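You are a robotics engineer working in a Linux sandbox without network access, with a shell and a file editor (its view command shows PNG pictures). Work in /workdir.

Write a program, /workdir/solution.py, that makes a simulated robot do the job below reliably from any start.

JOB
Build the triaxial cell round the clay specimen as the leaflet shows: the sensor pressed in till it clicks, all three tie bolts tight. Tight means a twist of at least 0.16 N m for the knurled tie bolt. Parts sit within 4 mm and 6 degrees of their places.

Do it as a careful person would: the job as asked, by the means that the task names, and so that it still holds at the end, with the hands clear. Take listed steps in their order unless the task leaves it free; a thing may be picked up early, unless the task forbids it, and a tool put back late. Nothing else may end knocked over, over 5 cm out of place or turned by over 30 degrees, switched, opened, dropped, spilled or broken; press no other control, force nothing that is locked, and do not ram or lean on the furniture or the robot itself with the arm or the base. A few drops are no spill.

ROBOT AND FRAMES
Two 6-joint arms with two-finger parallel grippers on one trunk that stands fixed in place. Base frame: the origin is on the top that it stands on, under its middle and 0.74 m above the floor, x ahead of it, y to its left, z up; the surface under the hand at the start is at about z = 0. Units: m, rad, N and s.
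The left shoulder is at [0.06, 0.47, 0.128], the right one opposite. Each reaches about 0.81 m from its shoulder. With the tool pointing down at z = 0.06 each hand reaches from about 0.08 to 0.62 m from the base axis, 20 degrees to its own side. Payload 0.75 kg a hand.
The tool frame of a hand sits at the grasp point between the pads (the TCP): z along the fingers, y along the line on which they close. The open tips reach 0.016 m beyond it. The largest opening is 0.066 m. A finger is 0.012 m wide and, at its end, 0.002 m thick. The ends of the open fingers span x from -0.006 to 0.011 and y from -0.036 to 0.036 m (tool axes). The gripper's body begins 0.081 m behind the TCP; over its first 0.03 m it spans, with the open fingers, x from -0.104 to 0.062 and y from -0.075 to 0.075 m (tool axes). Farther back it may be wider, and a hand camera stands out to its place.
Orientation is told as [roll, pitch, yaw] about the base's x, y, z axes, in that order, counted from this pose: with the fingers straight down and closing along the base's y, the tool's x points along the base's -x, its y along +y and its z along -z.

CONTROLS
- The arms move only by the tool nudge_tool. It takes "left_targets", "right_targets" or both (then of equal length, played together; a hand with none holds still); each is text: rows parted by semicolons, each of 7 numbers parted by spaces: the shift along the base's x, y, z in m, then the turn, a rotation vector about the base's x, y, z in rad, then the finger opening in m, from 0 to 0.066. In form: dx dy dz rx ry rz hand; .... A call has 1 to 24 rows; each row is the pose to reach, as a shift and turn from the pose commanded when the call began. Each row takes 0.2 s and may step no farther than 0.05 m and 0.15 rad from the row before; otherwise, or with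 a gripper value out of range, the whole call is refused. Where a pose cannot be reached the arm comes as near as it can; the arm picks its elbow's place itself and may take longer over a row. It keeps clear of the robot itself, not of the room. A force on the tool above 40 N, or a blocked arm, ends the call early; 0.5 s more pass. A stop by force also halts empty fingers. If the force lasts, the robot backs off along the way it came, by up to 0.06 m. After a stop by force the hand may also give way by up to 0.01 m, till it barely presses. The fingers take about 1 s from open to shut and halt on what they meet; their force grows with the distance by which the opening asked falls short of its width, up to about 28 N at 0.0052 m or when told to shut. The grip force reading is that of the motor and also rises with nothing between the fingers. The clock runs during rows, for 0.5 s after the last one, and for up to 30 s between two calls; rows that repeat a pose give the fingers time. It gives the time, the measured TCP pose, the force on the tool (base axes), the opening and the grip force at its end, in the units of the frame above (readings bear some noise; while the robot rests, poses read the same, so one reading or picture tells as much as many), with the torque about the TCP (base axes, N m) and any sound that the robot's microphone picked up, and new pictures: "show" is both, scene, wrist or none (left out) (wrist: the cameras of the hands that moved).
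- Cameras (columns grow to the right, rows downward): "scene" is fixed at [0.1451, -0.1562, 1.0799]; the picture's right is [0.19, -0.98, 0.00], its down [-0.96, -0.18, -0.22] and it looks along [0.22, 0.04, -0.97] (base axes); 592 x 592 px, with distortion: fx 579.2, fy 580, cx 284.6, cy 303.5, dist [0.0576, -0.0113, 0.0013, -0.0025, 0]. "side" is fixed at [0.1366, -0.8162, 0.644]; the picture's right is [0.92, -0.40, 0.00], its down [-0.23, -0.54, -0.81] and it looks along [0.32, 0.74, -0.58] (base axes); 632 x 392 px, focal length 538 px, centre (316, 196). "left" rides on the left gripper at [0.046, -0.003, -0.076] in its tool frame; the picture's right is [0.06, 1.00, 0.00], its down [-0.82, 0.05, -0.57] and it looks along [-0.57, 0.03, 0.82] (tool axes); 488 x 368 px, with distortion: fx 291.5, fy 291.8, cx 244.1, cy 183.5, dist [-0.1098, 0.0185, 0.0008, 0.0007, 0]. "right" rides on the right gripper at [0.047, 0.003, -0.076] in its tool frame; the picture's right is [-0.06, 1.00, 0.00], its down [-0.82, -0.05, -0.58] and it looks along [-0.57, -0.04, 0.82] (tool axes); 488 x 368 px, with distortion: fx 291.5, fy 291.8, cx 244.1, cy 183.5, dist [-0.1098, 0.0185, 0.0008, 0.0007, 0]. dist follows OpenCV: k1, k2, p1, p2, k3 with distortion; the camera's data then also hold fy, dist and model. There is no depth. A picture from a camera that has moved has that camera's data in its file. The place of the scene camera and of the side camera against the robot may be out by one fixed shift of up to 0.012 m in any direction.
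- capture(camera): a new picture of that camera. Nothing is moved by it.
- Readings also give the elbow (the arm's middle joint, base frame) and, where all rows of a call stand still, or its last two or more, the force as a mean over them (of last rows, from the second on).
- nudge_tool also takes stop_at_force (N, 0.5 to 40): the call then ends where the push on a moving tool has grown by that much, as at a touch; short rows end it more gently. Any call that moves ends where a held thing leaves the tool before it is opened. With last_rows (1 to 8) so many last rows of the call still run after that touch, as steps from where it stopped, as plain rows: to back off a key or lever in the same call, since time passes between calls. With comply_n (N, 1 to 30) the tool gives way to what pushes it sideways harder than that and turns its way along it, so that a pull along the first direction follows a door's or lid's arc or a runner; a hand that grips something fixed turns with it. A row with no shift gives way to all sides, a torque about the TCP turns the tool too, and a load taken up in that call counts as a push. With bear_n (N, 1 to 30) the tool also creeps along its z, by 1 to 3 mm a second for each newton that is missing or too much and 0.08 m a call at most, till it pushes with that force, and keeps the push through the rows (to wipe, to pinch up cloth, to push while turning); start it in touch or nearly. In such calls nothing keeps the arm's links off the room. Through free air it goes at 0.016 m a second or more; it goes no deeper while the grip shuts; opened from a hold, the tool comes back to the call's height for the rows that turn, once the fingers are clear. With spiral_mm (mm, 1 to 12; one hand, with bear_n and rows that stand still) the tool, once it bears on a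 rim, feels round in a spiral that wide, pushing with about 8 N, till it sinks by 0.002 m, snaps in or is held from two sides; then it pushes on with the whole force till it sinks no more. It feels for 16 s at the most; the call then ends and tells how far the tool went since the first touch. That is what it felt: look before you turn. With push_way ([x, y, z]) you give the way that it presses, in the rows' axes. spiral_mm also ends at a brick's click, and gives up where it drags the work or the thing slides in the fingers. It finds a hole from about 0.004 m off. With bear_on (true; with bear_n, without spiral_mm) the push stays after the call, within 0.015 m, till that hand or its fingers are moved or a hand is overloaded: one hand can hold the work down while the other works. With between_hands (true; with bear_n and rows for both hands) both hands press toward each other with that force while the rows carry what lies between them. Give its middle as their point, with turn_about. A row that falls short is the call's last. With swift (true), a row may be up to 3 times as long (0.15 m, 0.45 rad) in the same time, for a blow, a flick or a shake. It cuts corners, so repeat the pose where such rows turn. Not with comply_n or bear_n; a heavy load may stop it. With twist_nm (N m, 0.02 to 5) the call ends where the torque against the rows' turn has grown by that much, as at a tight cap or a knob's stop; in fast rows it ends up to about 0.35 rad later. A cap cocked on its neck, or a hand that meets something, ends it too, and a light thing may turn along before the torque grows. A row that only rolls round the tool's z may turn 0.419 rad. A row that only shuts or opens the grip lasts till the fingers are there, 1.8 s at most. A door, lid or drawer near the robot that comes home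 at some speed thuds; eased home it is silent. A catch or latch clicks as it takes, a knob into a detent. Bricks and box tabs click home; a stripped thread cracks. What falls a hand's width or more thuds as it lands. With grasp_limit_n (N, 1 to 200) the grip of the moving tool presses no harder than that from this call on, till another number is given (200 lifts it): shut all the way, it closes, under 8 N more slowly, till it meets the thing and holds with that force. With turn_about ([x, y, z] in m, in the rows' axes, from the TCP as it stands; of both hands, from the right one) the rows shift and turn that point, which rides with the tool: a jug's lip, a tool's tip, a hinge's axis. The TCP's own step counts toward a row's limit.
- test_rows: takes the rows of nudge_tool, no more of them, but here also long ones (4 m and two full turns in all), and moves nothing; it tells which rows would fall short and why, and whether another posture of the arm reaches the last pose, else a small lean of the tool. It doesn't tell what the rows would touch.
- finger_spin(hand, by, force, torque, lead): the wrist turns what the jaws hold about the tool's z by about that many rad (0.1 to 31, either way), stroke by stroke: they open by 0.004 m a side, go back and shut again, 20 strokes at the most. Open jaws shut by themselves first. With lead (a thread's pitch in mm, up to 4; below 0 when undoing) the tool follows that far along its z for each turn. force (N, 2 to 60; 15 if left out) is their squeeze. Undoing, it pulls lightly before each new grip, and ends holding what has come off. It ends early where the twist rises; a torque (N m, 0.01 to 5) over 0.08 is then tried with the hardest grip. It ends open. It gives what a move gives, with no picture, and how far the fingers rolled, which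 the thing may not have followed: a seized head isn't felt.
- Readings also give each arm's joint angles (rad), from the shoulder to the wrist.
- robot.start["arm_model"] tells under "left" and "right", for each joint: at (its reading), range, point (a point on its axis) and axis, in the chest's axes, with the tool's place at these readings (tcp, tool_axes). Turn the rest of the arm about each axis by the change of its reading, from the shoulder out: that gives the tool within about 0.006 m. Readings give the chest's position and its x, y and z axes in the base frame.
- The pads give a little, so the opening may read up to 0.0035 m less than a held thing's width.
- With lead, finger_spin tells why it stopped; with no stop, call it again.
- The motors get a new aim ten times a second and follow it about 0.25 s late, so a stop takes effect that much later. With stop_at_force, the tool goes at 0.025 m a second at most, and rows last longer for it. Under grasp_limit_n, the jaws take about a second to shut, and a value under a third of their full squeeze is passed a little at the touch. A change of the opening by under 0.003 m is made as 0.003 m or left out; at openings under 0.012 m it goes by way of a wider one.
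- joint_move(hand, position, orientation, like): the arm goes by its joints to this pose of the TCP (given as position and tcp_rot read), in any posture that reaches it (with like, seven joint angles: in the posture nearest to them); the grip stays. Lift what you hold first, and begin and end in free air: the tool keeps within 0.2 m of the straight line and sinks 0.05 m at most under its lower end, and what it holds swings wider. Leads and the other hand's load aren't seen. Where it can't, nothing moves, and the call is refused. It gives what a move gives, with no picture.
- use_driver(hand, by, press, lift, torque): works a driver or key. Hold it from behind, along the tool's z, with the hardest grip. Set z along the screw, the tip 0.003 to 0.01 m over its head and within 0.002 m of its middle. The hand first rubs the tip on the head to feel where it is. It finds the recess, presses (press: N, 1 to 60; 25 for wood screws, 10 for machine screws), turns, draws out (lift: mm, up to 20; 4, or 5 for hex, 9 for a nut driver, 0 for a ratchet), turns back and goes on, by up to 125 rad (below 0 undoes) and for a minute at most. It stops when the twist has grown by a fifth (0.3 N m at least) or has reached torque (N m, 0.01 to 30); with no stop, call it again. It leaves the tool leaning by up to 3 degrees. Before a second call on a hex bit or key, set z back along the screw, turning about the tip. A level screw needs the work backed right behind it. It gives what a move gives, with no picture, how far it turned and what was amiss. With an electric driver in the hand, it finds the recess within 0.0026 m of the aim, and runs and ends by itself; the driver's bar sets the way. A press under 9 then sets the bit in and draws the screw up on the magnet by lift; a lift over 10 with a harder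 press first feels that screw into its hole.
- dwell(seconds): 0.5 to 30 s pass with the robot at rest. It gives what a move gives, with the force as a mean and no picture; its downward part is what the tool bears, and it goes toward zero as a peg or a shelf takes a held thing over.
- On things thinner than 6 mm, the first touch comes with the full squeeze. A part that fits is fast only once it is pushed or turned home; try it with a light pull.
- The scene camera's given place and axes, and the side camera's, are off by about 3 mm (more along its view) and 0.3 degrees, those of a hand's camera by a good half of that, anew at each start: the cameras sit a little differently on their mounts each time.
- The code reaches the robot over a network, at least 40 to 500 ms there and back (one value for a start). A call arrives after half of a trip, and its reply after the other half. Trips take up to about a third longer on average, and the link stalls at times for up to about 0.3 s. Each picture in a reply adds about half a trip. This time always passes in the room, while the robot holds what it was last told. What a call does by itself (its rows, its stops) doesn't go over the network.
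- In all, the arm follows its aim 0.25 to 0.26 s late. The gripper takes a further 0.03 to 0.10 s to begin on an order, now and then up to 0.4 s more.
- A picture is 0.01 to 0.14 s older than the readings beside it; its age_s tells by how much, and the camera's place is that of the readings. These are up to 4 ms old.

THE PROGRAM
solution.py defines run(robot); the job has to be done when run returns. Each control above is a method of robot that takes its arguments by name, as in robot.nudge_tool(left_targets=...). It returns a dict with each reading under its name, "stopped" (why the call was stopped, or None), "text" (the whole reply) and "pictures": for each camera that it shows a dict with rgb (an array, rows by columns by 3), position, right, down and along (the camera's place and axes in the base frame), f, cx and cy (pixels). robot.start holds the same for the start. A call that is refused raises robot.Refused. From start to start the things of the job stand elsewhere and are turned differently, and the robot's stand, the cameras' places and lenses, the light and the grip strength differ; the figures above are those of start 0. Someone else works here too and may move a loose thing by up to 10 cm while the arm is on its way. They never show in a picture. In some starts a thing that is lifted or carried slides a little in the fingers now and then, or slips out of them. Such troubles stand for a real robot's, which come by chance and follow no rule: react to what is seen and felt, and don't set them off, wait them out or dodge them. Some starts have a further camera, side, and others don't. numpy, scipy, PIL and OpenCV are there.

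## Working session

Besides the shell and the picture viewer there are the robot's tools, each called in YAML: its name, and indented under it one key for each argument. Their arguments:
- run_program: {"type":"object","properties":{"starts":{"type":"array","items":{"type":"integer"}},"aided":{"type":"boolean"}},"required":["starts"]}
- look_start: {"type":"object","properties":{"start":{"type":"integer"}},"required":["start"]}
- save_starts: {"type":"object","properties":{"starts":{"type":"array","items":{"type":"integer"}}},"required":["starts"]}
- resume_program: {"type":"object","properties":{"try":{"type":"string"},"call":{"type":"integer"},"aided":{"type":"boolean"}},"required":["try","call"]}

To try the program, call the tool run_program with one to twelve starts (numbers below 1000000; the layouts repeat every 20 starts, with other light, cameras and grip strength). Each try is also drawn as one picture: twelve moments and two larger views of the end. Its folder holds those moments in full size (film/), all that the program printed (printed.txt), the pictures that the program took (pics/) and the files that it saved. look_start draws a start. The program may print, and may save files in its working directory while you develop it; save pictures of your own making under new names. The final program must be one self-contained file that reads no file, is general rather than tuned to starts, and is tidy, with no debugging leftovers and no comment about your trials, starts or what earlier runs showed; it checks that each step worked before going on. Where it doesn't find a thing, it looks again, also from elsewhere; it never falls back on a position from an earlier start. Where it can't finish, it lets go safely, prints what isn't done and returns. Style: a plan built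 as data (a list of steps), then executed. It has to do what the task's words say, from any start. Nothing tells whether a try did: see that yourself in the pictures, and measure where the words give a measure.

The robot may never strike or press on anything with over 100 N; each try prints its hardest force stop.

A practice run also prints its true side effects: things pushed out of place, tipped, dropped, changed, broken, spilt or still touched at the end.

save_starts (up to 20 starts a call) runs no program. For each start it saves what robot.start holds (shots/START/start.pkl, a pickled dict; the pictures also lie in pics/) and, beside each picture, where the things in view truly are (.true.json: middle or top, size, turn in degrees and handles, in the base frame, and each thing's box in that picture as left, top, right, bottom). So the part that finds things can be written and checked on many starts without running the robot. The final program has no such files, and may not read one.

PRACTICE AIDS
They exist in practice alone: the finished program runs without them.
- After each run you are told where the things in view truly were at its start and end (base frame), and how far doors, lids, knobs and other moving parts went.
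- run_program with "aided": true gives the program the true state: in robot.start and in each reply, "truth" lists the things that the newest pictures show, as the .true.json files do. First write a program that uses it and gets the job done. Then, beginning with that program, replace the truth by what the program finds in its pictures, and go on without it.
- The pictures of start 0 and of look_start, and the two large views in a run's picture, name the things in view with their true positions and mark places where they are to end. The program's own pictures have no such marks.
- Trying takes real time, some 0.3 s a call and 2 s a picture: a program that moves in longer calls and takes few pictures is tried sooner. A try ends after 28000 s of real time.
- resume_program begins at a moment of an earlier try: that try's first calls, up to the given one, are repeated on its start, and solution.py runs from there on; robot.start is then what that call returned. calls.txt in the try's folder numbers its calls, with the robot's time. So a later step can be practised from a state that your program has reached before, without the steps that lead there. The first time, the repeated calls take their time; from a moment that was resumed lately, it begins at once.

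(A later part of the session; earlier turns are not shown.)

View /workdir/v/a.png

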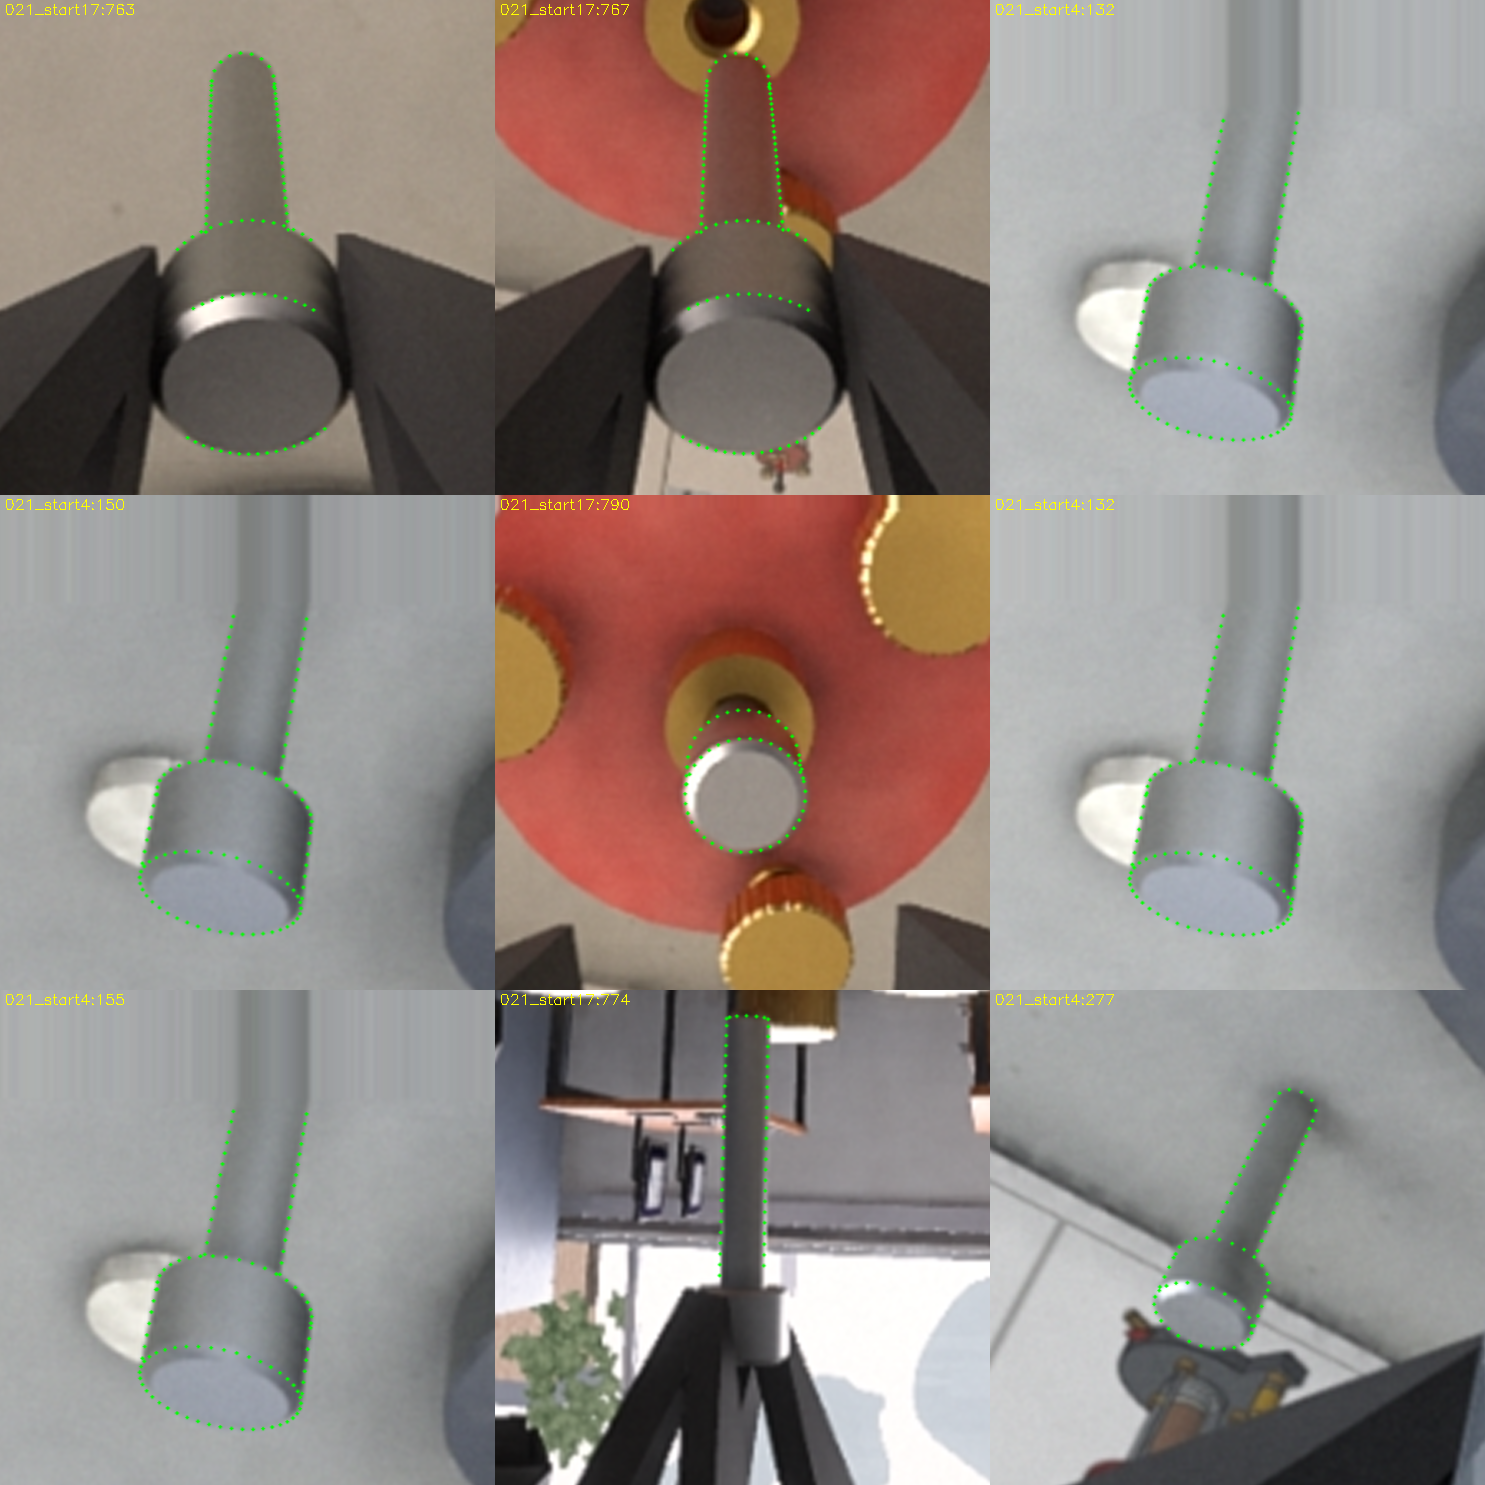

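```bash
cd /workdir; ls; wc -l src/*.py; cat mk; cat build.py; cat src/a_geometry.py src/b_shapes.py
```

```text
arm.pkl
ba.pkl
ba.py
build.py
core.py
dev.txt
dl
dv.py
fit_fric.py
fit_q.py
kin.py
mk
mont.py
old
pics
plot.py
runs
shapefit.py
shots
solution.py
src
start0
sub.py
t.py
t2.py
t3.py
t_b.py
t_e.py
t_f.py
t_fric.py
t_hand.py
t_k.py
t_k2.py
t_k3.py
t_m.py
t_p.py
t_r.py
t_s.py
t_tr.py
t_x.py
tails
truth.py
v
vis0.py
  161 src/a_geometry.py
  193 src/b_shapes.py
  237 src/c_view.py
  134 src/d_world.py
  179 src/e_eyes.py
  186 src/f_planner.py
  149 src/g_arms.py
  370 src/h_job.py
 1609 total
#!/bin/bash
# ./mk "dict(...)" [tail]
echo "CFG = ${1:-dict()}" > tails/cfg.py; python3 build.py tails/log.py tails/cfg.py tails/dev.py $2
"""build.py [dev-tail.py]: joins src/* into solution.py"""
import sys,glob
src=''.join(open(f).read() for f in sorted(glob.glob('/workdir/src/[a-z]_*.py')))
open('/workdir/core.py','w').write(src)
for f in sys.argv[1:]: src+='\n\n'+open(f).read()
open('/workdir/solution.py','w').write(src)
compile(src,'solution.py','exec')
"""Builds the triaxial cell round the clay specimen, in the order of the leaflet.

One Kalman filter holds the pose of every part and the errors of the arms and cameras. It is fed
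by fitting the outlines of the parts to the edges in the pictures. Each part is looked at before
it is taken, in the hand, over its seat and after it is let go; the free hand lends its camera.
"""
import itertools
from collections import namedtuple
from functools import cache, cached_property

import cv2
import numpy as np
from numpy.linalg import inv, norm
from scipy.spatial.distance import cdist
from scipy.spatial.transform import Rotation

MM = 0.001
X, Y, Z = np.eye(3)


class Trouble(Exception):
    """A step did not go as planned."""


# ---------------------------------------------------------------- frames

def skew(v):
    return np.array([[0, -v[2], v[1]], [v[2], 0, -v[0]], [-v[1], v[0], 0]])


def turn(axis, angle):
    """The rotation about an axis, for one angle or many."""
    angle = np.asarray(angle)[..., None, None]
    return np.eye(3) + np.sin(angle) * skew(axis) + (1 - np.cos(angle)) * (skew(axis) @ skew(axis))


def rigid(rotation=np.eye(3), position=np.zeros(3)):
    frame = np.zeros(np.broadcast_shapes(np.shape(rotation)[:-2], np.shape(position)[:-1]) + (4, 4))
    frame[..., :3, :3], frame[..., :3, 3], frame[..., 3, 3] = rotation, position, 1
    return frame


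def shift(offset):
    return rigid(position=offset)


def carry(frame, points):
    return points @ frame[..., :3, :3].swapaxes(-1, -2) + frame[..., None, :3, 3]


def exp6(step):
    return rigid(Rotation.from_rotvec(step[3:]).as_matrix(), step[:3])


def log6(frame):
    return np.r_[frame[:3, 3], Rotation.from_matrix(frame[:3, :3]).as_rotvec()]


def adjoint(frame):
    """Takes a small motion in the frame's own axes to one about the outer origin."""
    rotation = frame[:3, :3]
    return np.block([[rotation, skew(frame[:3, 3]) @ rotation], [np.zeros((3, 3)), rotation]])


def spread(millimetres, milliradians):
    """The six standard deviations of a pose."""
    return np.r_[np.broadcast_to(millimetres, 3), np.broadcast_to(milliradians, 3)] / 1000


def wrap(angle, period=2 * np.pi):
    return (angle + period / 2) % period - period / 2


def bearing(vector):
    return np.arctan2(vector[..., 1], vector[..., 0])


def level(angle):
    """The level unit vector with this bearing."""
    return np.stack([np.cos(angle), np.sin(angle), np.zeros_like(angle)], -1)


def lean(frame):
    return np.arccos(np.clip(frame[2, 2], -1, 1))


# ---------------------------------------------------------------- the arms' build

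HANDS = ('left', 'right')
OTHER = {'left': 'right', 'right': 'left'}
SHOULDER = {'left': np.array([0.06, 0.47, 0.128]), 'right': np.array([0.06, -0.47, 0.128])}
JOINT_SIGNS = {'left': np.array([-1, 1, 1, -1, 1, -1]), 'right': np.ones(6)}
UPPER_ARM, FOREARM, HAND_LENGTH = np.array([0.05955, 0, 0.3]), 0.3, 0.1997
STRETCHED = np.arctan2(UPPER_ARM[0], UPPER_ARM[2])
JOINT_LOW = np.array([-3.02, -1.78, STRETCHED + 0.2, -3.02, 0.15, -3.02])
JOINT_HIGH = np.array([3.02, 1.19, 3.07, 3.02, 2.17, 3.02])
FINGERS_DOWN = np.diag([-1.0, 1.0, -1.0])
WIDE_OPEN = 0.066


def forward(angles):
    """The tool frame from the shoulder, and the motion that each joint gives it."""
    rotation, point, motions = np.eye(3), np.zeros(3), []
    links = (0 * Z, UPPER_ARM, FOREARM * Z, 0 * Z, 0 * Z, HAND_LENGTH * Z)
    for axis, angle, link in zip((Z, Y, Y, Z, Y, Z), angles, links):
        rotation = rotation @ turn(axis, angle)
        motions.append(np.r_[skew(point) @ rotation @ axis, rotation @ axis])
        point = point + rotation @ link
    return rigid(rotation, point), np.transpose(motions)


def inverse(tools):
    """The joint angles for tool frames given from the shoulder; too far ones come out stretched."""
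    wrist = tools[..., :3, 3] - HAND_LENGTH * tools[..., :3, 2]
    upper = norm(UPPER_ARM)
    bend = np.arccos(np.clip(((wrist ** 2).sum(-1) - upper ** 2 - FOREARM ** 2) / (2 * upper * FOREARM), -1, 1))
    waist, elbow = bearing(wrist), bend + STRETCHED
    shoulder = (np.arctan2(norm(wrist[..., :2], axis=-1), wrist[..., 2]) - STRETCHED
                - np.arctan2(FOREARM * np.sin(bend), upper + FOREARM * np.cos(bend)))
    rest = (turn(Z, waist) @ turn(Y, shoulder + elbow)).swapaxes(-1, -2) @ tools[..., :3, :3]
    return np.stack([waist, shoulder, elbow, bearing(rest[..., 2]), np.arccos(np.clip(rest[..., 2, 2], -1, 1)),
                     np.arctan2(rest[..., 2, 1], -rest[..., 2, 0])], -1)


def attitude(heading, tilt, roll=0.0):
    """The tool's axes when its camera faces the heading and its fingers are tilted that way."""
    return turn(Z, heading) @ turn(Y, -np.asarray(tilt)) @ turn(X, roll) @ FINGERS_DOWN


def to_polar(hand, tool):
    """Bearing, radius and height about the shoulder, then heading from that bearing, tilt and roll."""
    offset = tool[..., :3, 3] - SHOULDER[hand]
    heading, pitch, roll = Rotation.from_matrix(tool[..., :3, :3] @ FINGERS_DOWN).as_euler('ZYX').T
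    return np.stack([bearing(offset), norm(offset[..., :2], axis=-1), tool[..., 2, 3],
                     wrap(heading - bearing(offset)), -pitch, roll], -1)


def from_polar(hand, polar):
    angle, radius, height, heading, tilt, roll = np.moveaxis(np.asarray(polar, float), -1, 0)
    position = SHOULDER[hand] * (X + Y) + radius[..., None] * level(angle) + height[..., None] * Z
    return rigid(attitude(angle + heading, tilt, roll), position)


def read_tool(reply, hand):
    rotation = Rotation.from_euler('xyz', reply[f'{hand}_tcp_rot']).as_matrix() @ FINGERS_DOWN
    return rigid(rotation, reply[f'{hand}_position'])


def read_camera(picture):
    axes = np.transpose([picture['right'], picture['down'], picture['along']])
    return rigid(Rotation.from_matrix(axes).as_matrix(), picture['position'])


def read_angles(reply, hand, tools):
    """Joint angles finer than the joint readings, from those and from readings of the tool frame."""
    angles = np.array(reply[f'{hand}_joint angles'])[[0, 1, 3, 4, 5, 6]] * JOINT_SIGNS[hand]
    tool, motions = forward(angles)
    noise = spread(0.25, 0.8)
    rows = [np.eye(6) / 0.0007] + [adjoint(inv(tool)) @ motions / noise[:, None]] * len(tools)
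    misses = [np.zeros(6)] + [log6(inv(shift(SHOULDER[hand]) @ tool) @ read) / noise for read in tools]
    return angles + np.linalg.lstsq(np.vstack(rows), np.concatenate(misses), rcond=None)[0]


# ---------------------------------------------------------------- the shapes of the parts (given in mm)

Drum = namedtuple('Drum', 'x y low high radius edges')      # edges: top rim, bottom rim, sides
Spot = namedtuple('Spot', 'point colour')
Grip = namedtuple('Grip', 'height floor width squeeze')       # the fingertips have to stay above the floor
Shape = namedtuple('Shape', 'drums spots lines blocks grip symmetry', defaults=((), (), None, None))


def drum(low, high, radius, edges='', at=(0, 0)):
    return Drum(at[0] * MM, at[1] * MM, low * MM, high * MM, radius * MM, edges)


def spots(colour, *points):
    return [Spot(np.array(point) * MM, colour) for point in points]


def ring(radius, height, count, phase=0.0):
    return radius * level(phase + np.arange(count) * 2 * np.pi / count) + height * Z


def lines(*corners):
    return [np.array(pair) * MM for pair in zip(corners, corners[1:])]


def block(low, high, frame=np.eye(4)):
    return frame @ shift(np.add(low, high) * MM / 2), np.subtract(high, low) * MM / 2


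HARDEST = 200
BOLT_CIRCLE, INSERT_TOP, PORT = 46, 34, np.array([0, -110, 36])
BOLT_TURNS = turn(Z, np.arange(3) * 2 * np.pi / 3)
INSERTS, SLOTS = BOLT_TURNS @ [0, BOLT_CIRCLE, INSERT_TOP], BOLT_TURNS @ [0, BOLT_CIRCLE, 12]
PEDESTAL_TOP, GASKET_TOP, RACK_TOP = 42, 24, 8
BOLT_SOCKETS, EMPTY_SOCKETS = [(-80, 0), (0, 0), (80, 0)], [(-42, -84), (42, -84)]
LEAFLET_FACE = rigid(turn(X, np.radians(-30)), 3 * MM * Z)

BASE = Shape(
    drums=[drum(0, 22.6, 75, 't'), drum(22.6, 24, 73.5), drum(24, 24, 30.4, 't'), drum(24, 28.8, 25.5, 't'),
           drum(29, PEDESTAL_TOP, 17.2, 't'), drum(24, 36, 10.9, 't', PORT), drum(36, 36, 6.7, 't', PORT)]
    + [part for at in INSERTS for part in (drum(24, 34, 9, 't', at), drum(34, 34, 5.2, 't', at))],
    lines=lines((-16, -80, 22.8), (-16, -128.5, 22.8), (16, -128.5, 22.8), (16, -80, 22.8)),
    blocks=[block((-16, -129, 0), (16, -70, 24)), block((-106, -16, 0), (106, 16, 30))],
    spots=spots('steel', (0, 0, 42)) + spots('iron', *ring(63, 24, 6), (0, -86, 24))
    + spots('brass', PORT + 8.5 * X, PORT - 8.5 * X, *(INSERTS + 6.5 * X), *(INSERTS - 6.5 * X))
    + spots('-iron', *ring(92, 20, 4, np.pi / 4)),
    symmetry=1)
SENSOR = Shape(
    drums=[drum(-10, 22, 11.5, 'tbs'), drum(-17, -10, 12, 'bs'), drum(-29, -17, 4.8, 'bs'), drum(22, 29.3, 5.9, 'ts')],
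    spots=spots('yellow', (0, 0, 6), (0, 0, -3), (0, 0, 15)) + spots('steel', (0, 0, -20), (0, 0, -26))
    + spots('black', (0, 0, 27)),
    grip=Grip(6 * MM, -18 * MM, 23 * MM, HARDEST))
STONE = Shape(
    drums=[drum(0, 8, 17.5, 'tb')],
    spots=spots('stone', (0, 0, 8), *ring(12, 8, 5)) + spots('-stone', *ring(27, 4, 8)),
    grip=Grip(4 * MM, 0, 35 * MM, HARDEST))
CLAY = Shape(
    drums=[drum(0, 70, 17.5, 'tbs')],
    spots=spots('clay', (0, 0, 35), (0, 0, 8), *ring(12, 66, 4), *ring(12, 12, 4, np.pi / 4)),
    grip=Grip(52 * MM, 0, 35 * MM, 4))
CAP = Shape(
    drums=[drum(0, 16, 17.5, 'tb'), drum(16, 16, 6.3, 't')],
    spots=spots('steel', (0, 0, 16)) + spots('black', *ring(12, 16, 6)) + spots('-black', *ring(32, 8, 6)),
    grip=Grip(10 * MM, 0, 35 * MM, HARDEST))
TUBE = Shape(
    drums=[drum(0, 132, 30, 'tbs')],
    spots=spots('glass', (0, 0, 66), *ring(24, 125, 6), *ring(24, 10, 6), *ring(24, 66, 6)),
    grip=Grip(112 * MM, 0, 60 * MM, HARDEST))
HEAD = Shape(
    drums=[drum(6, 18, 57, 'tb'), drum(0, 6, 25.5), drum(18, 36, 14, 't'), drum(36, 36, 6.7, 't')],
    lines=[line @ rotation.T for rotation in BOLT_TURNS
           for line in lines((-3.5, 56, 18), (-3.5, 42.6, 18), (3.5, 42.6, 18), (3.5, 56, 18))],
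    spots=spots('-red', (0, 0, 36)) + spots('red', *ring(48, 18, 6)) + spots('brass', *ring(10, 36, 3))
    + spots('-red', *ring(47, 18, 3, np.pi / 2), *ring(53, 18, 3, np.pi / 2)),
    grip=Grip(27 * MM, 19 * MM, 28 * MM, HARDEST), symmetry=3)
BOLT = Shape(
    drums=[drum(160, 174, 13.8, 'ts'), drum(147, 160, 4.5), drum(144, 147, 7.5), drum(0, 144, 3, 'bs')],
    spots=spots('brass', (0, 0, 170), *ring(8, 170, 4)) + spots('shaft', (0, 0, 120), (0, 0, 60)),
    grip=Grip(167 * MM, 155 * MM, 28 * MM, HARDEST))
RAM = Shape(
    drums=[drum(60, 75, 10, 'ts'), drum(0, 60, 5, 'bs')],
    spots=spots('steel', (0, 0, 75), *ring(5, 75, 3)) + spots('shaft', (0, 0, 42), (0, 0, 30), (0, 0, 18), (0, 0, 5))
    + spots('-shaft', *ring(13, 25, 6)),
    grip=Grip(68 * MM, 55 * MM, 20 * MM, HARDEST))
RACK = Shape(
    drums=[drum(RACK_TOP, 48, 9, 't', at) for at in BOLT_SOCKETS] + [drum(RACK_TOP, 34, 10, '', at) for at in EMPTY_SOCKETS],
    lines=lines((-110, -112, 8), (-110, 28, 8), (110, 28, 8), (110, -112, 8), (-110, -112, 8)),
    blocks=[block((-110, -112, 0), (110, 28, RACK_TOP))],
    spots=spots('brass', (0, 0, 182), (-80, 0, 182), (80, 0, 182), (-87, 0, 182), (87, 0, 182), (0, 8, 182), (0, -8, 182))
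    + spots('iron', *itertools.product((-100, 0, 100), (-102, -50), [8])),
    symmetry=1)
LEAFLET = Shape(
    drums=[],
    lines=[carry(LEAFLET_FACE, line) for line in lines((-210, 0, 0), (210, 0, 0), (210, 0, 297), (-210, 0, 297), (-210, 0, 0))],
    blocks=[block((-210, 0, 0), (210, 5, 300), LEAFLET_FACE), block((-210, 0, 0), (210, 193, 10))],
    spots=[Spot(carry(LEAFLET_FACE, np.array([x, 0, z]) * MM)[0], colour) for colour, x, z in (
        [('paper', x, z) for x in (0, -200, 200, -100, 100) for z in (8, 150, 290)]
        + [('-paper', x, z) for x in (-225, 225) for z in (30, 150, 270)] + [('-paper', x, -15) for x in (-150, 0, 150)])],
    symmetry=1)

LONG_PARTS = ('sensor', 'clay', 'tube', 'bolt', 'ram')
SHAPES = {'base': BASE, 'rack': RACK, 'leaflet': LEAFLET, 'head': HEAD, 'clay': CLAY, 'sensor': SENSOR,
          'stone 1': STONE, 'stone 2': STONE, 'cap': CAP, 'tube': TUBE, 'ram': RAM,
          'bolt 1': BOLT, 'bolt 2': BOLT, 'bolt 3': BOLT}


def axis_ends(shape):
    return np.outer([min(part.low for part in shape.drums), max(part.high for part in shape.drums)], Z)


def skin(shape):
    """Points all over the drums of a shape."""
    points = []
    for x, y, low, high, radius, _ in shape.drums:
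        for height in np.linspace(low, high, int((high - low) / 0.015) + 2):
            points.append(ring(radius, height, int(radius / 0.003) + 2) + [x, y, 0])
    return np.vstack(points)


# ---------------------------------------------------------------- the shape of the robot

FINGER_SECTIONS = np.array([(16, -6, 6.5, 0, 2), (-10, -14, 11, 3.5, 13), (-32, -22, 16, 6, 23),
                            (-48, -28, 27, 8, 27), (-72, -22, 22, 11, 30)])
HAND_BALLS = [[(x, y, -93, 18) for x in (-14, 14) for y in (-60, -30, 0, 30, 60)],
              [(50, 0, -81, 14), (32, 0, -92, 10)],
              [(-83, -12, -106, 25), (-83, 12, -106, 25), (-48, 0, -118, 18)],
              [(0, -15, -122, 30), (0, 15, -122, 30), (0, 0, -160, 36), (0, 0, -200, 42)]]
FIXTURES = Shape(drums=[drum(0, 50, 48), drum(50, 140, 32), drum(140, 600, 45, at=(-60, 0))]
                 + [part for at in SHOULDER.values()
                    for part in (drum(0, 20, 105, at=at / MM), drum(0, 180, 66, at=at / MM))], spots=[])


def finger(side, opening, heights):
    """Points round one finger at these places along the tool's axis."""
    x_low, x_high, y_in, y_out = (np.interp(heights, *FINGER_SECTIONS[::-1, [0, k]].T) for k in (1, 2, 3, 4))
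    corners = ((x_low, y_in), (x_high, y_in), (x_low, y_out), (x_high, y_out), ((x_low + x_high) / 2, y_out))
    return np.vstack([np.c_[x, side * (y + opening / MM / 2), heights] for x, y in corners]) * MM


def robot_links(hand, tools, opening, heights=(16, 8, -2, -12, -23, -35, -48, -66)):
    """For tool frames, the links of an arm as groups of balls: their centres and radii. The fingers come first."""
    links = []
    for side in (-1, 1):
        points = finger(side, opening, np.array(heights))
        links.append((carry(tools, points), np.zeros(len(points))))
    links += [(carry(tools, np.array(balls)[:, :3] * MM), np.array(balls)[:, 3] * MM) for balls in HAND_BALLS]
    angles = inverse(shift(-SHOULDER[hand]) @ tools)
    elbow = SHOULDER[hand] + turn(Z, angles[..., 0]) @ turn(Y, angles[..., 1]) @ UPPER_ARM
    wrist = tools[..., :3, 3] - HAND_LENGTH * tools[..., :3, 2]
    for end, shares, radii in ((wrist, np.linspace(0, 0.86, 7), [52, 45, 32, 30, 30, 34, 40]),
                               (SHOULDER[hand], np.linspace(0.15, 0.45, 3), [42, 32, 32])):
        links.append((elbow[..., None, :] + shares[:, None] * (end - elbow)[..., None, :], np.array(radii) * MM))
    return links


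class Solids:
    """Drums and blocks in the room, to measure distances to and to cast rays at."""

    def __init__(self, placed):
        frames, halves, self.round = [], [], []
        for shape, pose in placed:
            drums = [(shift([x, y, (low + high) / 2]), (radius, radius, (high - low) / 2))
                     for x, y, low, high, radius, _ in shape.drums if high > low]
            for frame, half in drums + list(shape.blocks):
                frames.append(pose @ frame)
                halves.append(half)
            self.round += [True] * len(drums) + [False] * len(shape.blocks)
        self.inward = inv(np.reshape(frames, (-1, 4, 4)))
        self.halves, self.round = np.reshape(halves, (-1, 3)), np.array(self.round, bool)

    def distance(self, points, far=0.12):
        """From each point to the nearest solid, up to the far limit."""
        flat = points.reshape(-1, 3)
        nearest = np.full(len(flat), far)
        for inward, half, is_round in zip(self.inward, self.halves, self.round):
            local = flat @ inward[:3, :3].T + inward[:3, 3]
            near = np.flatnonzero((np.abs(local[:, 0]) < half[0] + far) & (np.abs(local[:, 1]) < half[1] + far))
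            out = np.abs(local[near]) - half
            if is_round:
                out = np.c_[np.hypot(local[near, 0], local[near, 1]) - half[0], out[:, 2]]
            nearest[near] = np.minimum(nearest[near], norm(np.maximum(out, 0), axis=1) + np.minimum(out.max(1), 0))
        return nearest.reshape(points.shape[:-1])

    def hide(self, points, eye, grown):
        """Which points have a drum, grown by that much, between them and the eye."""
        inward, halves = self.inward[self.round], self.halves[self.round] + grown
        start = carry(inward, points)
        ray = carry(inward, eye[None]) - start + 1e-9
        ends = (np.array([-1, 1])[:, None, None] * halves[:, 2:] - start[..., 2]) / ray[..., 2]
        first, last = np.maximum(ends.min(0), 0), np.minimum(ends.max(0), 1)
        closest = np.clip(-(start * ray)[..., :2].sum(-1) / (ray[..., :2] ** 2).sum(-1), first, last)
        return ((first < last) & (norm((start + closest[..., None] * ray)[..., :2], axis=-1) < halves[:, :1])).any(0)
```

```bash
cd /workdir; cat src/c_view.py src/d_world.py
```

```text
# ---------------------------------------------------------------- pictures

# Mean and spread of log(red / green), log(blue / green) and log(green), all against the table's.
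COLOURS = {
    'red': ((0.65, -0.03, -0.52), (0.16, 0.10, 0.35)),
    'clay': ((0.38, -0.31, -0.50), (0.09, 0.12, 0.40)),
    'brass': ((0.16, -0.48, -0.18), (0.08, 0.18, 0.40)),
    'yellow': ((0.10, -0.85, 0.15), (0.09, 0.30, 0.26)),
    'stone': ((0.01, -0.02, 0.30), (0.04, 0.06, 0.11)),
    'black': ((-0.01, 0.06, -0.92), (0.06, 0.09, 0.28)),
    'iron': ((-0.03, 0.08, -0.42), (0.045, 0.06, 0.24)),
    'steel': ((-0.02, 0.06, -0.06), (0.035, 0.035, 0.30)),
    'shaft': ((-0.01, 0.0, -0.50), (0.045, 0.06, 0.20)),
    'glass': ((-0.09, 0.06, -0.05), (0.05, 0.04, 0.20)),
    'paper': ((0.01, 0.0, 0.18), (0.04, 0.05, 0.14)),
}
TO_CONTRAST = np.array([[1 / 3, 1 / 3, 1 / 3], [1.22, -1.22, 0], [0.71, 0.71, -1.41]], np.float32)
DIRECTIONS = 8
Outline = namedtuple('Outline', 'points tangents outward')


def outline(shape, eye, focal):
    """Points on the edges of a shape as seen from the eye, about three pixels apart."""
    def count(length, at, least, most):
        return int(np.clip(length * focal / norm(eye - at) / 3, least, most))

    pieces = []
    for x, y, low, high, radius, edges in shape.drums:
        axis = np.array([x, y, 0])
        facing, distance = bearing(eye - axis), norm((eye - axis)[:2])
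        for letter, height in (('t', high), ('b', low)):
            if letter in edges:
                out = ring(1, 0, count(2 * np.pi * radius, axis + height * Z, 10, 90), facing + 0.05)
                pieces.append((axis + height * Z + radius * out, np.cross(Z, out), out))
        if 's' in edges and distance > 1.3 * radius:
            number = count((high - low) * distance / norm(eye - axis - high * Z), axis + high * Z, 2, 30)
            heights = low + (high - low) * (np.arange(number) + 0.7) / (number + 0.4)
            for side in (-1, 1):
                out = np.tile(level(facing + side * np.arccos(radius / distance)), (number, 1))
                pieces.append((axis + heights[:, None] * Z + radius * out, np.tile(Z, (number, 1)), out))
    for start, end in shape.lines:
        number = count(norm(end - start), start, 2, 25)
        points = start + (np.arange(number)[:, None] + 1) / (number + 1) * (end - start)
        pieces.append((points, np.tile((end - start) / norm(end - start), (number, 1)), 0 * points))
    return Outline(*map(np.vstack, zip(*pieces)))


class View:
    """One picture: its lens, its edges and colours, and where the robot is in the way."""

    def __init__(self, camera, picture):
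        self.camera, self.rgb = camera, np.asarray(picture['rgb'], np.float32)
        self.focal = np.array([picture['f'], picture.get('fy', picture['f'])])
        self.centre = np.array([picture['cx'], picture['cy']])
        self.distortion = picture.get('dist', np.zeros(5))
        self.contrast = cv2.GaussianBlur(self.rgb, (0, 0), 0.6) @ TO_CONTRAST.T
        self.size = np.array(self.rgb.shape[1::-1])
        self.open_depth = np.pad(np.full(self.size[::-1] - 6, 9, np.float32), 3)
        self.table, self.angles, self.seen = np.zeros(3), None, {}

    def project(self, points):
        """The pixels of points given in the camera's frame."""
        depth = np.maximum(points[..., 2], 1e-3)
        x, y = np.clip(points[..., 0] / depth, -2, 2), np.clip(points[..., 1] / depth, -2, 2)
        k1, k2, p1, p2, k3 = self.distortion
        square = x * x + y * y
        scale = 1 + square * (k1 + square * (k2 + square * k3))
        return np.stack([x * scale + 2 * p1 * x * y + p2 * (square + 2 * x * x),
                         y * scale + 2 * p2 * x * y + p1 * (square + 2 * y * y)], -1) * self.focal + self.centre

    def at(self, image, pixels):
        column, row = np.moveaxis(np.clip(pixels + 0.5, 0, self.size - 1).astype(int), -1, 0)
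        return image[row, column]

    def block_out(self, centres, radii, margin):
        """Marks what a group of balls, given in the camera's frame, hides."""
        points = (centres[:, None] + radii[:, None, None] * ring(1, 0, 8)).reshape(-1, 3)
        points = points[np.abs(points[:, :2]).max(1) < 2 * (points[:, 2] - 0.004)]
        if len(points) > 2:
            mask = np.zeros(self.open_depth.shape, np.uint8)
            hull = cv2.convexHull(self.project(points).round().astype(np.int32))
            cv2.polylines(cv2.fillConvexPoly(mask, hull, 1), [hull], True, 1, 2 * margin + 1)
            np.minimum(self.open_depth, points[:, 2].min() - radii.max(), out=self.open_depth, where=mask > 0)

    def shows(self, points):
        return (points[..., 2] > 0.03) & (points[..., 2] < self.at(self.open_depth, self.project(points)))

    def resolves(self, points):
        """From afar a hand's camera looks too flatly over the table to be trusted."""
        return norm(points, axis=-1) < (0.58 if self.camera in HANDS else np.inf)

    @cached_property
    def colours(self):
        red, green, blue = np.moveaxis(np.log(cv2.GaussianBlur(self.rgb, (0, 0), 0.9) + 4), -1, 0)
        return np.stack([red - green, blue - green, green], -1)

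    def likeness(self, colour, pixels):
        """From 0 to 1, how much these pixels have a colour, or with a minus sign before its name, have it not."""
        mean, sigma = COLOURS[colour.lstrip('-')]
        like = np.exp(-(((self.at(self.colours, pixels) - self.table - mean) / sigma) ** 2).sum(-1) / 4)
        return 1 - like if colour[0] == '-' else like

    @cached_property
    def edge_maps(self):
        """How strongly each pixel lies on an edge that faces each of some directions."""
        across, down = cv2.Sobel(self.contrast, -1, 1, 0) / 8, cv2.Sobel(self.contrast, -1, 0, 1) / 8
        xx, xy, yy = (across * across).sum(-1), (across * down).sum(-1), (down * down).sum(-1)
        strengths = np.array([np.sqrt(np.abs(c * c * xx + 2 * c * s * xy + s * s * yy))
                              for c, s, _ in ring(1, 0, 2 * DIRECTIONS)[:DIRECTIONS].astype(np.float32)])
        strengths = np.clip(strengths - 0.75 * np.roll(strengths, DIRECTIONS // 2, 0) - 0.5, 0, 7) / 7
        return np.array([cv2.GaussianBlur(strength, (0, 0), 1.0) for strength in strengths])

    def best_shift(self, pixels, normals, reach):
        """The shift in the picture that lays an outline best on edges, and its score."""
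        if len(pixels) > 150:
            keep = np.linspace(0, len(pixels) - 1, 150).astype(int)
            pixels, normals = pixels[keep], normals[keep]
        steps = np.arange(-reach, reach + 1, 1 + reach // 25)
        facing = np.round(bearing(normals) * DIRECTIONS / np.pi).astype(int) % DIRECTIONS
        columns, rows = (np.clip(pixels[:, k, None] + steps + 0.5, 0, self.size[k] - 1).astype(int) for k in (0, 1))
        scores = self.edge_maps[facing[:, None, None], rows[:, :, None], columns[:, None, :]].mean(0)
        scores *= 1 - 0.1 * (steps[:, None] ** 2 + steps ** 2) / reach ** 2
        row, column = np.unravel_index(scores.argmax(), scores.shape)
        return scores.max(), steps[[column, row]]

    def nearest_edges(self, pixels, normals, reach):
        """Along each normal, the offset of the likeliest edge and its strength."""
        steps = np.arange(-reach - 1, reach + 1.1, 0.5)
        profile = 0
        for aside in (-1, 0, 1):
            grid = (pixels + aside * normals[:, ::-1] * [1, -1])[:, None] + steps[:, None] * normals[:, None]
            profile = profile + cv2.remap(self.contrast, grid.astype(np.float32), None, cv2.INTER_LINEAR,
                                          borderMode=cv2.BORDER_REPLICATE) / 3
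        slope = norm(profile[:, 2:] - profile[:, :-2], axis=-1)
        before, here, after, steps = slope[:, :-2], slope[:, 1:-1], slope[:, 2:], steps[2:-2]
        merit = np.where((here > before) & (here >= after), np.sqrt(here) * np.exp(-(steps / reach) ** 2), 0)
        best = np.arange(len(pixels)), merit.argmax(1)
        bend = np.minimum(before[best] - 2 * here[best] + after[best], -1e-6)
        offset = np.clip(0.25 * (before[best] - after[best]) / bend, -0.5, 0.5)
        return steps[best[1]] + offset, np.where(merit[best] > 0, here[best], 0)


# ---------------------------------------------------------------- fitting a shape to a picture

Fit = namedtuple('Fit', 'frame weight pull support colour count')
NUDGES = np.array([exp6(step) for step in np.eye(6) * 1e-5])
FAINTEST_EDGE, EDGE_BIAS = 2.5, 0.2


class Fitter:
    """Lays a shape on a picture. Frames are the shape's in the camera's; the screens may hide parts of it."""

    def __init__(self, view, shape, screens):
        self.view, self.shape, self.screens = view, shape, screens
        self.itself = Solids([(shape, np.eye(4))])

    def unscreened(self, frame, points):
        points = carry(frame, points)
        return self.view.shows(points) & ~self.screens.hide(points, np.zeros(3), 1.5 * MM)

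    def visible(self, frame):
        eye = inv(frame)[:3, 3]
        edges = outline(self.shape, eye, self.view.focal[0])
        keep = self.unscreened(frame, edges.points) & ~self.itself.hide(edges.points, eye, -0.2 * MM)
        return Outline(*(array[keep] for array in edges))

    def drawn(self, frame, edges):
        """Pixels and normals of an outline, and how its pixels move with each of the six numbers of the pose."""
        pixels = self.view.project(carry(frame, edges.points))
        along = self.view.project(carry(frame, edges.points + 1e-4 * edges.tangents)) - pixels
        normals = along[:, ::-1] * [1, -1] / (norm(along, axis=1, keepdims=True) + 1e-12)
        motion = (self.view.project(carry(frame @ NUDGES, edges.points)) - pixels) / 1e-5
        return pixels, normals, np.moveaxis(motion, 0, -1)

    def rough(self, frame, edges, cov):
        """Searches the poses that the covariance allows: shifts in the picture, and the two chief changes of form."""
        pixels, normals, motion = self.drawn(frame, edges)
        root = np.linalg.cholesky(cov)
        reach = int(np.clip(3 * norm(motion.mean(0) @ root, 2), 3, 70))
        form = np.einsum('ni,nij->nj', normals, motion - motion.mean(0)) @ root
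        grids = []
        for mode in np.linalg.svd(form, full_matrices=False)[2][:2]:
            steps = min(int(np.percentile(np.abs(form @ mode), 92) + 0.3), 4)
            grids.append([2.3 * k / (steps + 0.3) * root @ mode for k in range(-steps, steps + 1)])
        best = -1, pixels
        for first, second in itertools.product(*grids):
            tried = self.view.project(carry(frame @ exp6(first + second), edges.points))
            tried += pixels.mean(0) - tried.mean(0)
            score, offset = self.view.best_shift(tried, normals, reach)
            score *= 1 - 0.015 * norm(np.linalg.solve(root, first + second)) ** 2
            if score > best[0]:
                best = score, tried + offset
        return best[1]

    def fit(self, guess, cov):
        """The pose that the edges and the guess give, with what the edges alone tell of it; None if out of sight."""
        frame, edges = guess, self.visible(guess)
        if len(edges.points) < 14:
            return None
        prior, targets = inv(cov), self.rough(guess, edges, cov)
        for reach in (0, 0, 4, 3, 2, 2):
            if reach in (4, 3):
                edges = self.visible(frame)
                if len(edges.points) < 14:
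                    return None
            pixels, normals, motion = self.drawn(frame, edges)
            swell = (self.view.project(carry(frame, edges.points + 1e-5 * edges.outward)) - pixels) / 1e-5
            slopes = np.einsum('ni,nij->nj', normals, np.dstack([motion, swell]))
            if reach:
                offsets, strengths = self.view.nearest_edges(pixels, normals, reach)
                trust = np.clip((strengths - FAINTEST_EDGE) / 6, 0, 1)
            else:
                offsets, trust = ((targets - pixels) * normals).sum(1), np.full(len(pixels), 0.25)
            step = np.zeros(7)
            for _ in range(4):
                weights = trust / (1 + ((offsets - slopes @ step) / (0.3 * reach or 50)) ** 2)
                weights *= 4 * min(1, 30 / (weights.sum() + 1e-9))
                told = slopes.T @ (slopes * weights[:, None]) + np.diag([0] * 6 + [(0.25 * MM) ** -2])
                pull = slopes.T @ (weights * offsets)
                step = np.linalg.solve(told + np.pad(prior, (0, 1)), pull - np.r_[prior @ log6(inv(guess) @ frame), 0])
            frame = frame @ exp6(step[:6])
        weight = told[:6, :6] - np.outer(told[6, :6], told[6, :6]) / told[6, 6]
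        pixel = norm(frame[:3, 3]) / self.view.focal[0]
        floor = np.repeat([pixel, pixel / edges.points.std(0).max()], 3) * EDGE_BIAS
        soften = inv(np.eye(6) + weight * floor ** 2)
        on_edge = (np.abs(offsets - slopes @ step) < max(0.9, 0.35 * MM / pixel)) & (strengths > FAINTEST_EDGE + 1)
        return Fit(frame, soften @ weight, soften @ (pull - told @ step)[:6], on_edge.mean(), self.colour(frame), len(pixels))

    def colour(self, frame):
        """How well the spots of the shape that are in sight have their colours."""
        own = [spot for spot in self.shape.spots if spot.colour[0] != '-']
        seen = self.unscreened(frame, np.reshape([spot.point for spot in own], (-1, 3)))
        likes = [self.view.likeness(spot.colour, self.view.project(carry(frame, spot.point)[0]))
                 for spot in itertools.compress(own, seen)]
        return np.mean(likes) if likes else 0.5


# ---------------------------------------------------------------- the filter

SLACK = spread(0.6, 2.0)


class World:
    """What is known of the parts and of the robot's errors: named blocks of six numbers, filtered."""

    def __init__(self, start):
        self.value, self.block, self.cov = {}, {}, np.zeros((0, 0))
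        self.shape, self.holder = {}, {}
        self.angles, self.opening, self.lens_as_read = {}, {}, {}
        for hand in HANDS:
            tool = read_tool(start, hand)
            self.lens_as_read[hand] = inv(tool) @ read_camera(start['pictures'][hand])
            self.angles[hand] = read_angles(start, hand, [tool])
            self.opening[hand] = start[f'{hand}_opening']
            self.put((hand, 'mount'), shift(SHOULDER[hand]), spread(6, 6))
            self.put((hand, 'joints'), np.zeros(6), np.array([12, 10, 10, 40, 30, 45]) / 1000)
            self.put((hand, 'slack'), np.eye(4), SLACK)
            self.put((hand, 'lens'), self.lens_as_read[hand], spread(1.5, 4))
        self.put('scene', read_camera(start['pictures']['scene']), spread(7, 5))

    def put(self, name, value, sigma):
        """Starts a block afresh."""
        if name not in self.block:
            self.block[name] = slice(len(self.cov), len(self.cov) + 6)
            self.cov = np.pad(self.cov, (0, 6))
        self.value[name] = value
        self.cov[self.block[name]] = self.cov[:, self.block[name]] = 0
        self.loosen(name, sigma)

    def loosen(self, name, sigma):
        self.cov[self.block[name], self.block[name]] += np.diag(sigma ** 2)

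    def add(self, name, shape, pose, sigma):
        self.shape[name], self.holder[name] = shape, None
        self.put(name, pose, sigma)

    def forget(self, name):
        self.shape.pop(name, None)
        self.holder.pop(name, None)

    def note_angles(self, hand, angles):
        """Takes in a reading; the farther the arm has gone, the more of its slack is new."""
        kept = np.exp(-norm(angles - self.angles[hand]) / 0.4) * 0.93
        name = hand, 'slack'
        self.value[name] = exp6(kept * log6(self.value[name]))
        self.cov[self.block[name]] *= kept
        self.cov[:, self.block[name]] *= kept
        self.loosen(name, SLACK * np.sqrt(1 - kept ** 2))
        self.angles[hand] = angles

    def chain(self, name, parent=None):
        """The frame of a block on top of its parent, and its motion for each number of the state."""
        frame, slope = parent or (np.eye(4), np.zeros((6, len(self.cov))))
        frame, slope = frame @ self.value[name], slope.copy()
        slope[:, self.block[name]] += adjoint(frame)
        return frame, slope

    def chain_tool(self, hand):
        mount, slope = self.chain((hand, 'mount'))
        tool, motions = forward(self.angles[hand] + self.value[hand, 'joints'])
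        slope[:, self.block[hand, 'joints']] = adjoint(mount) @ motions
        return self.chain((hand, 'slack'), (mount @ tool, slope))

    def chain_camera(self, camera):
        return self.chain((camera, 'lens'), self.chain_tool(camera)) if camera in HANDS else self.chain(camera)

    def chain_part(self, name):
        return self.chain(name, self.holder[name] and self.chain_tool(self.holder[name]))

    def tool(self, hand):
        return self.chain_tool(hand)[0]

    def camera(self, camera):
        return self.chain_camera(camera)[0]

    def pose(self, name):
        return self.chain_part(name)[0]

    def held(self, hand):
        return next((name for name, holder in self.holder.items() if holder == hand), None)

    def angles_for(self, hand, tools):
        """The joint readings at which the tool truly has these frames."""
        nominal = inv(self.value[hand, 'mount']) @ tools @ inv(self.value[hand, 'slack'])
        return inverse(nominal) - self.value[hand, 'joints']

    def tools_at(self, hand, readings):
        nominal = np.array([forward(angles + self.value[hand, 'joints'])[0] for angles in readings])
        return self.value[hand, 'mount'] @ nominal @ self.value[hand, 'slack']

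    def seen_from(self, camera, name):
        """A part's frame in a camera's, and its motion in its own axes for each number of the state."""
        (eye, eye_slope), (pose, slope) = self.chain_camera(camera), self.chain_part(name)
        return inv(eye) @ pose, adjoint(inv(pose)) @ (slope - eye_slope)

    def hand_over(self, name, hand):
        """From now on the part rides with this hand, or with none."""
        pose, slope = self.chain_part(name)
        parent, parent_slope = self.chain_tool(hand) if hand else (np.eye(4), 0)
        change = np.eye(len(self.cov))
        change[self.block[name]] = adjoint(inv(pose)) @ (slope - parent_slope)
        self.cov = change @ self.cov @ change.T
        self.value[name], self.holder[name] = inv(parent) @ pose, hand

    def grasp(self, name, hand):
        """The fingers have shut on a part: its axis now lies midway between them."""
        self.hand_over(name, hand)
        self.loosen(name, spread([1, 1, 0.4], [12, 12, 8]))
        points = self.shape[name].grip.height * Z + [[0, 0, 0], [0, 0, 0.03]]

        def miss_and_slope():
            across = self.value[name][1, :3]
            slope = np.zeros((2, len(self.cov)))
            slope[:, self.block[name]] = np.c_[[across] * 2, np.cross(points, across)]
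            return -carry(self.value[name], points)[:, 1], slope
        self.update(miss_and_slope, np.diag(np.array([0.25, 0.6]) ** -2) / MM ** 2)

    def update(self, miss_and_slope, weight, pull=0):
        """An iterated Kalman update. The function gives what the state misses a measurement by, and its slope."""
        before, step = dict(self.value), np.zeros(len(self.cov))
        for _ in range(2):
            miss, slope = miss_and_slope()
            gain = self.cov @ slope.T @ inv(weight @ slope @ self.cov @ slope.T + np.eye(len(miss)))
            step = gain @ (weight @ (miss + slope @ step) + pull)
            for name, value in before.items():
                part = step[self.block[name]]
                self.value[name] = value + part if value.ndim == 1 else value @ exp6(part)
        self.cov -= gain @ weight @ slope @ self.cov
        self.cov = (self.cov + self.cov.T) / 2
```

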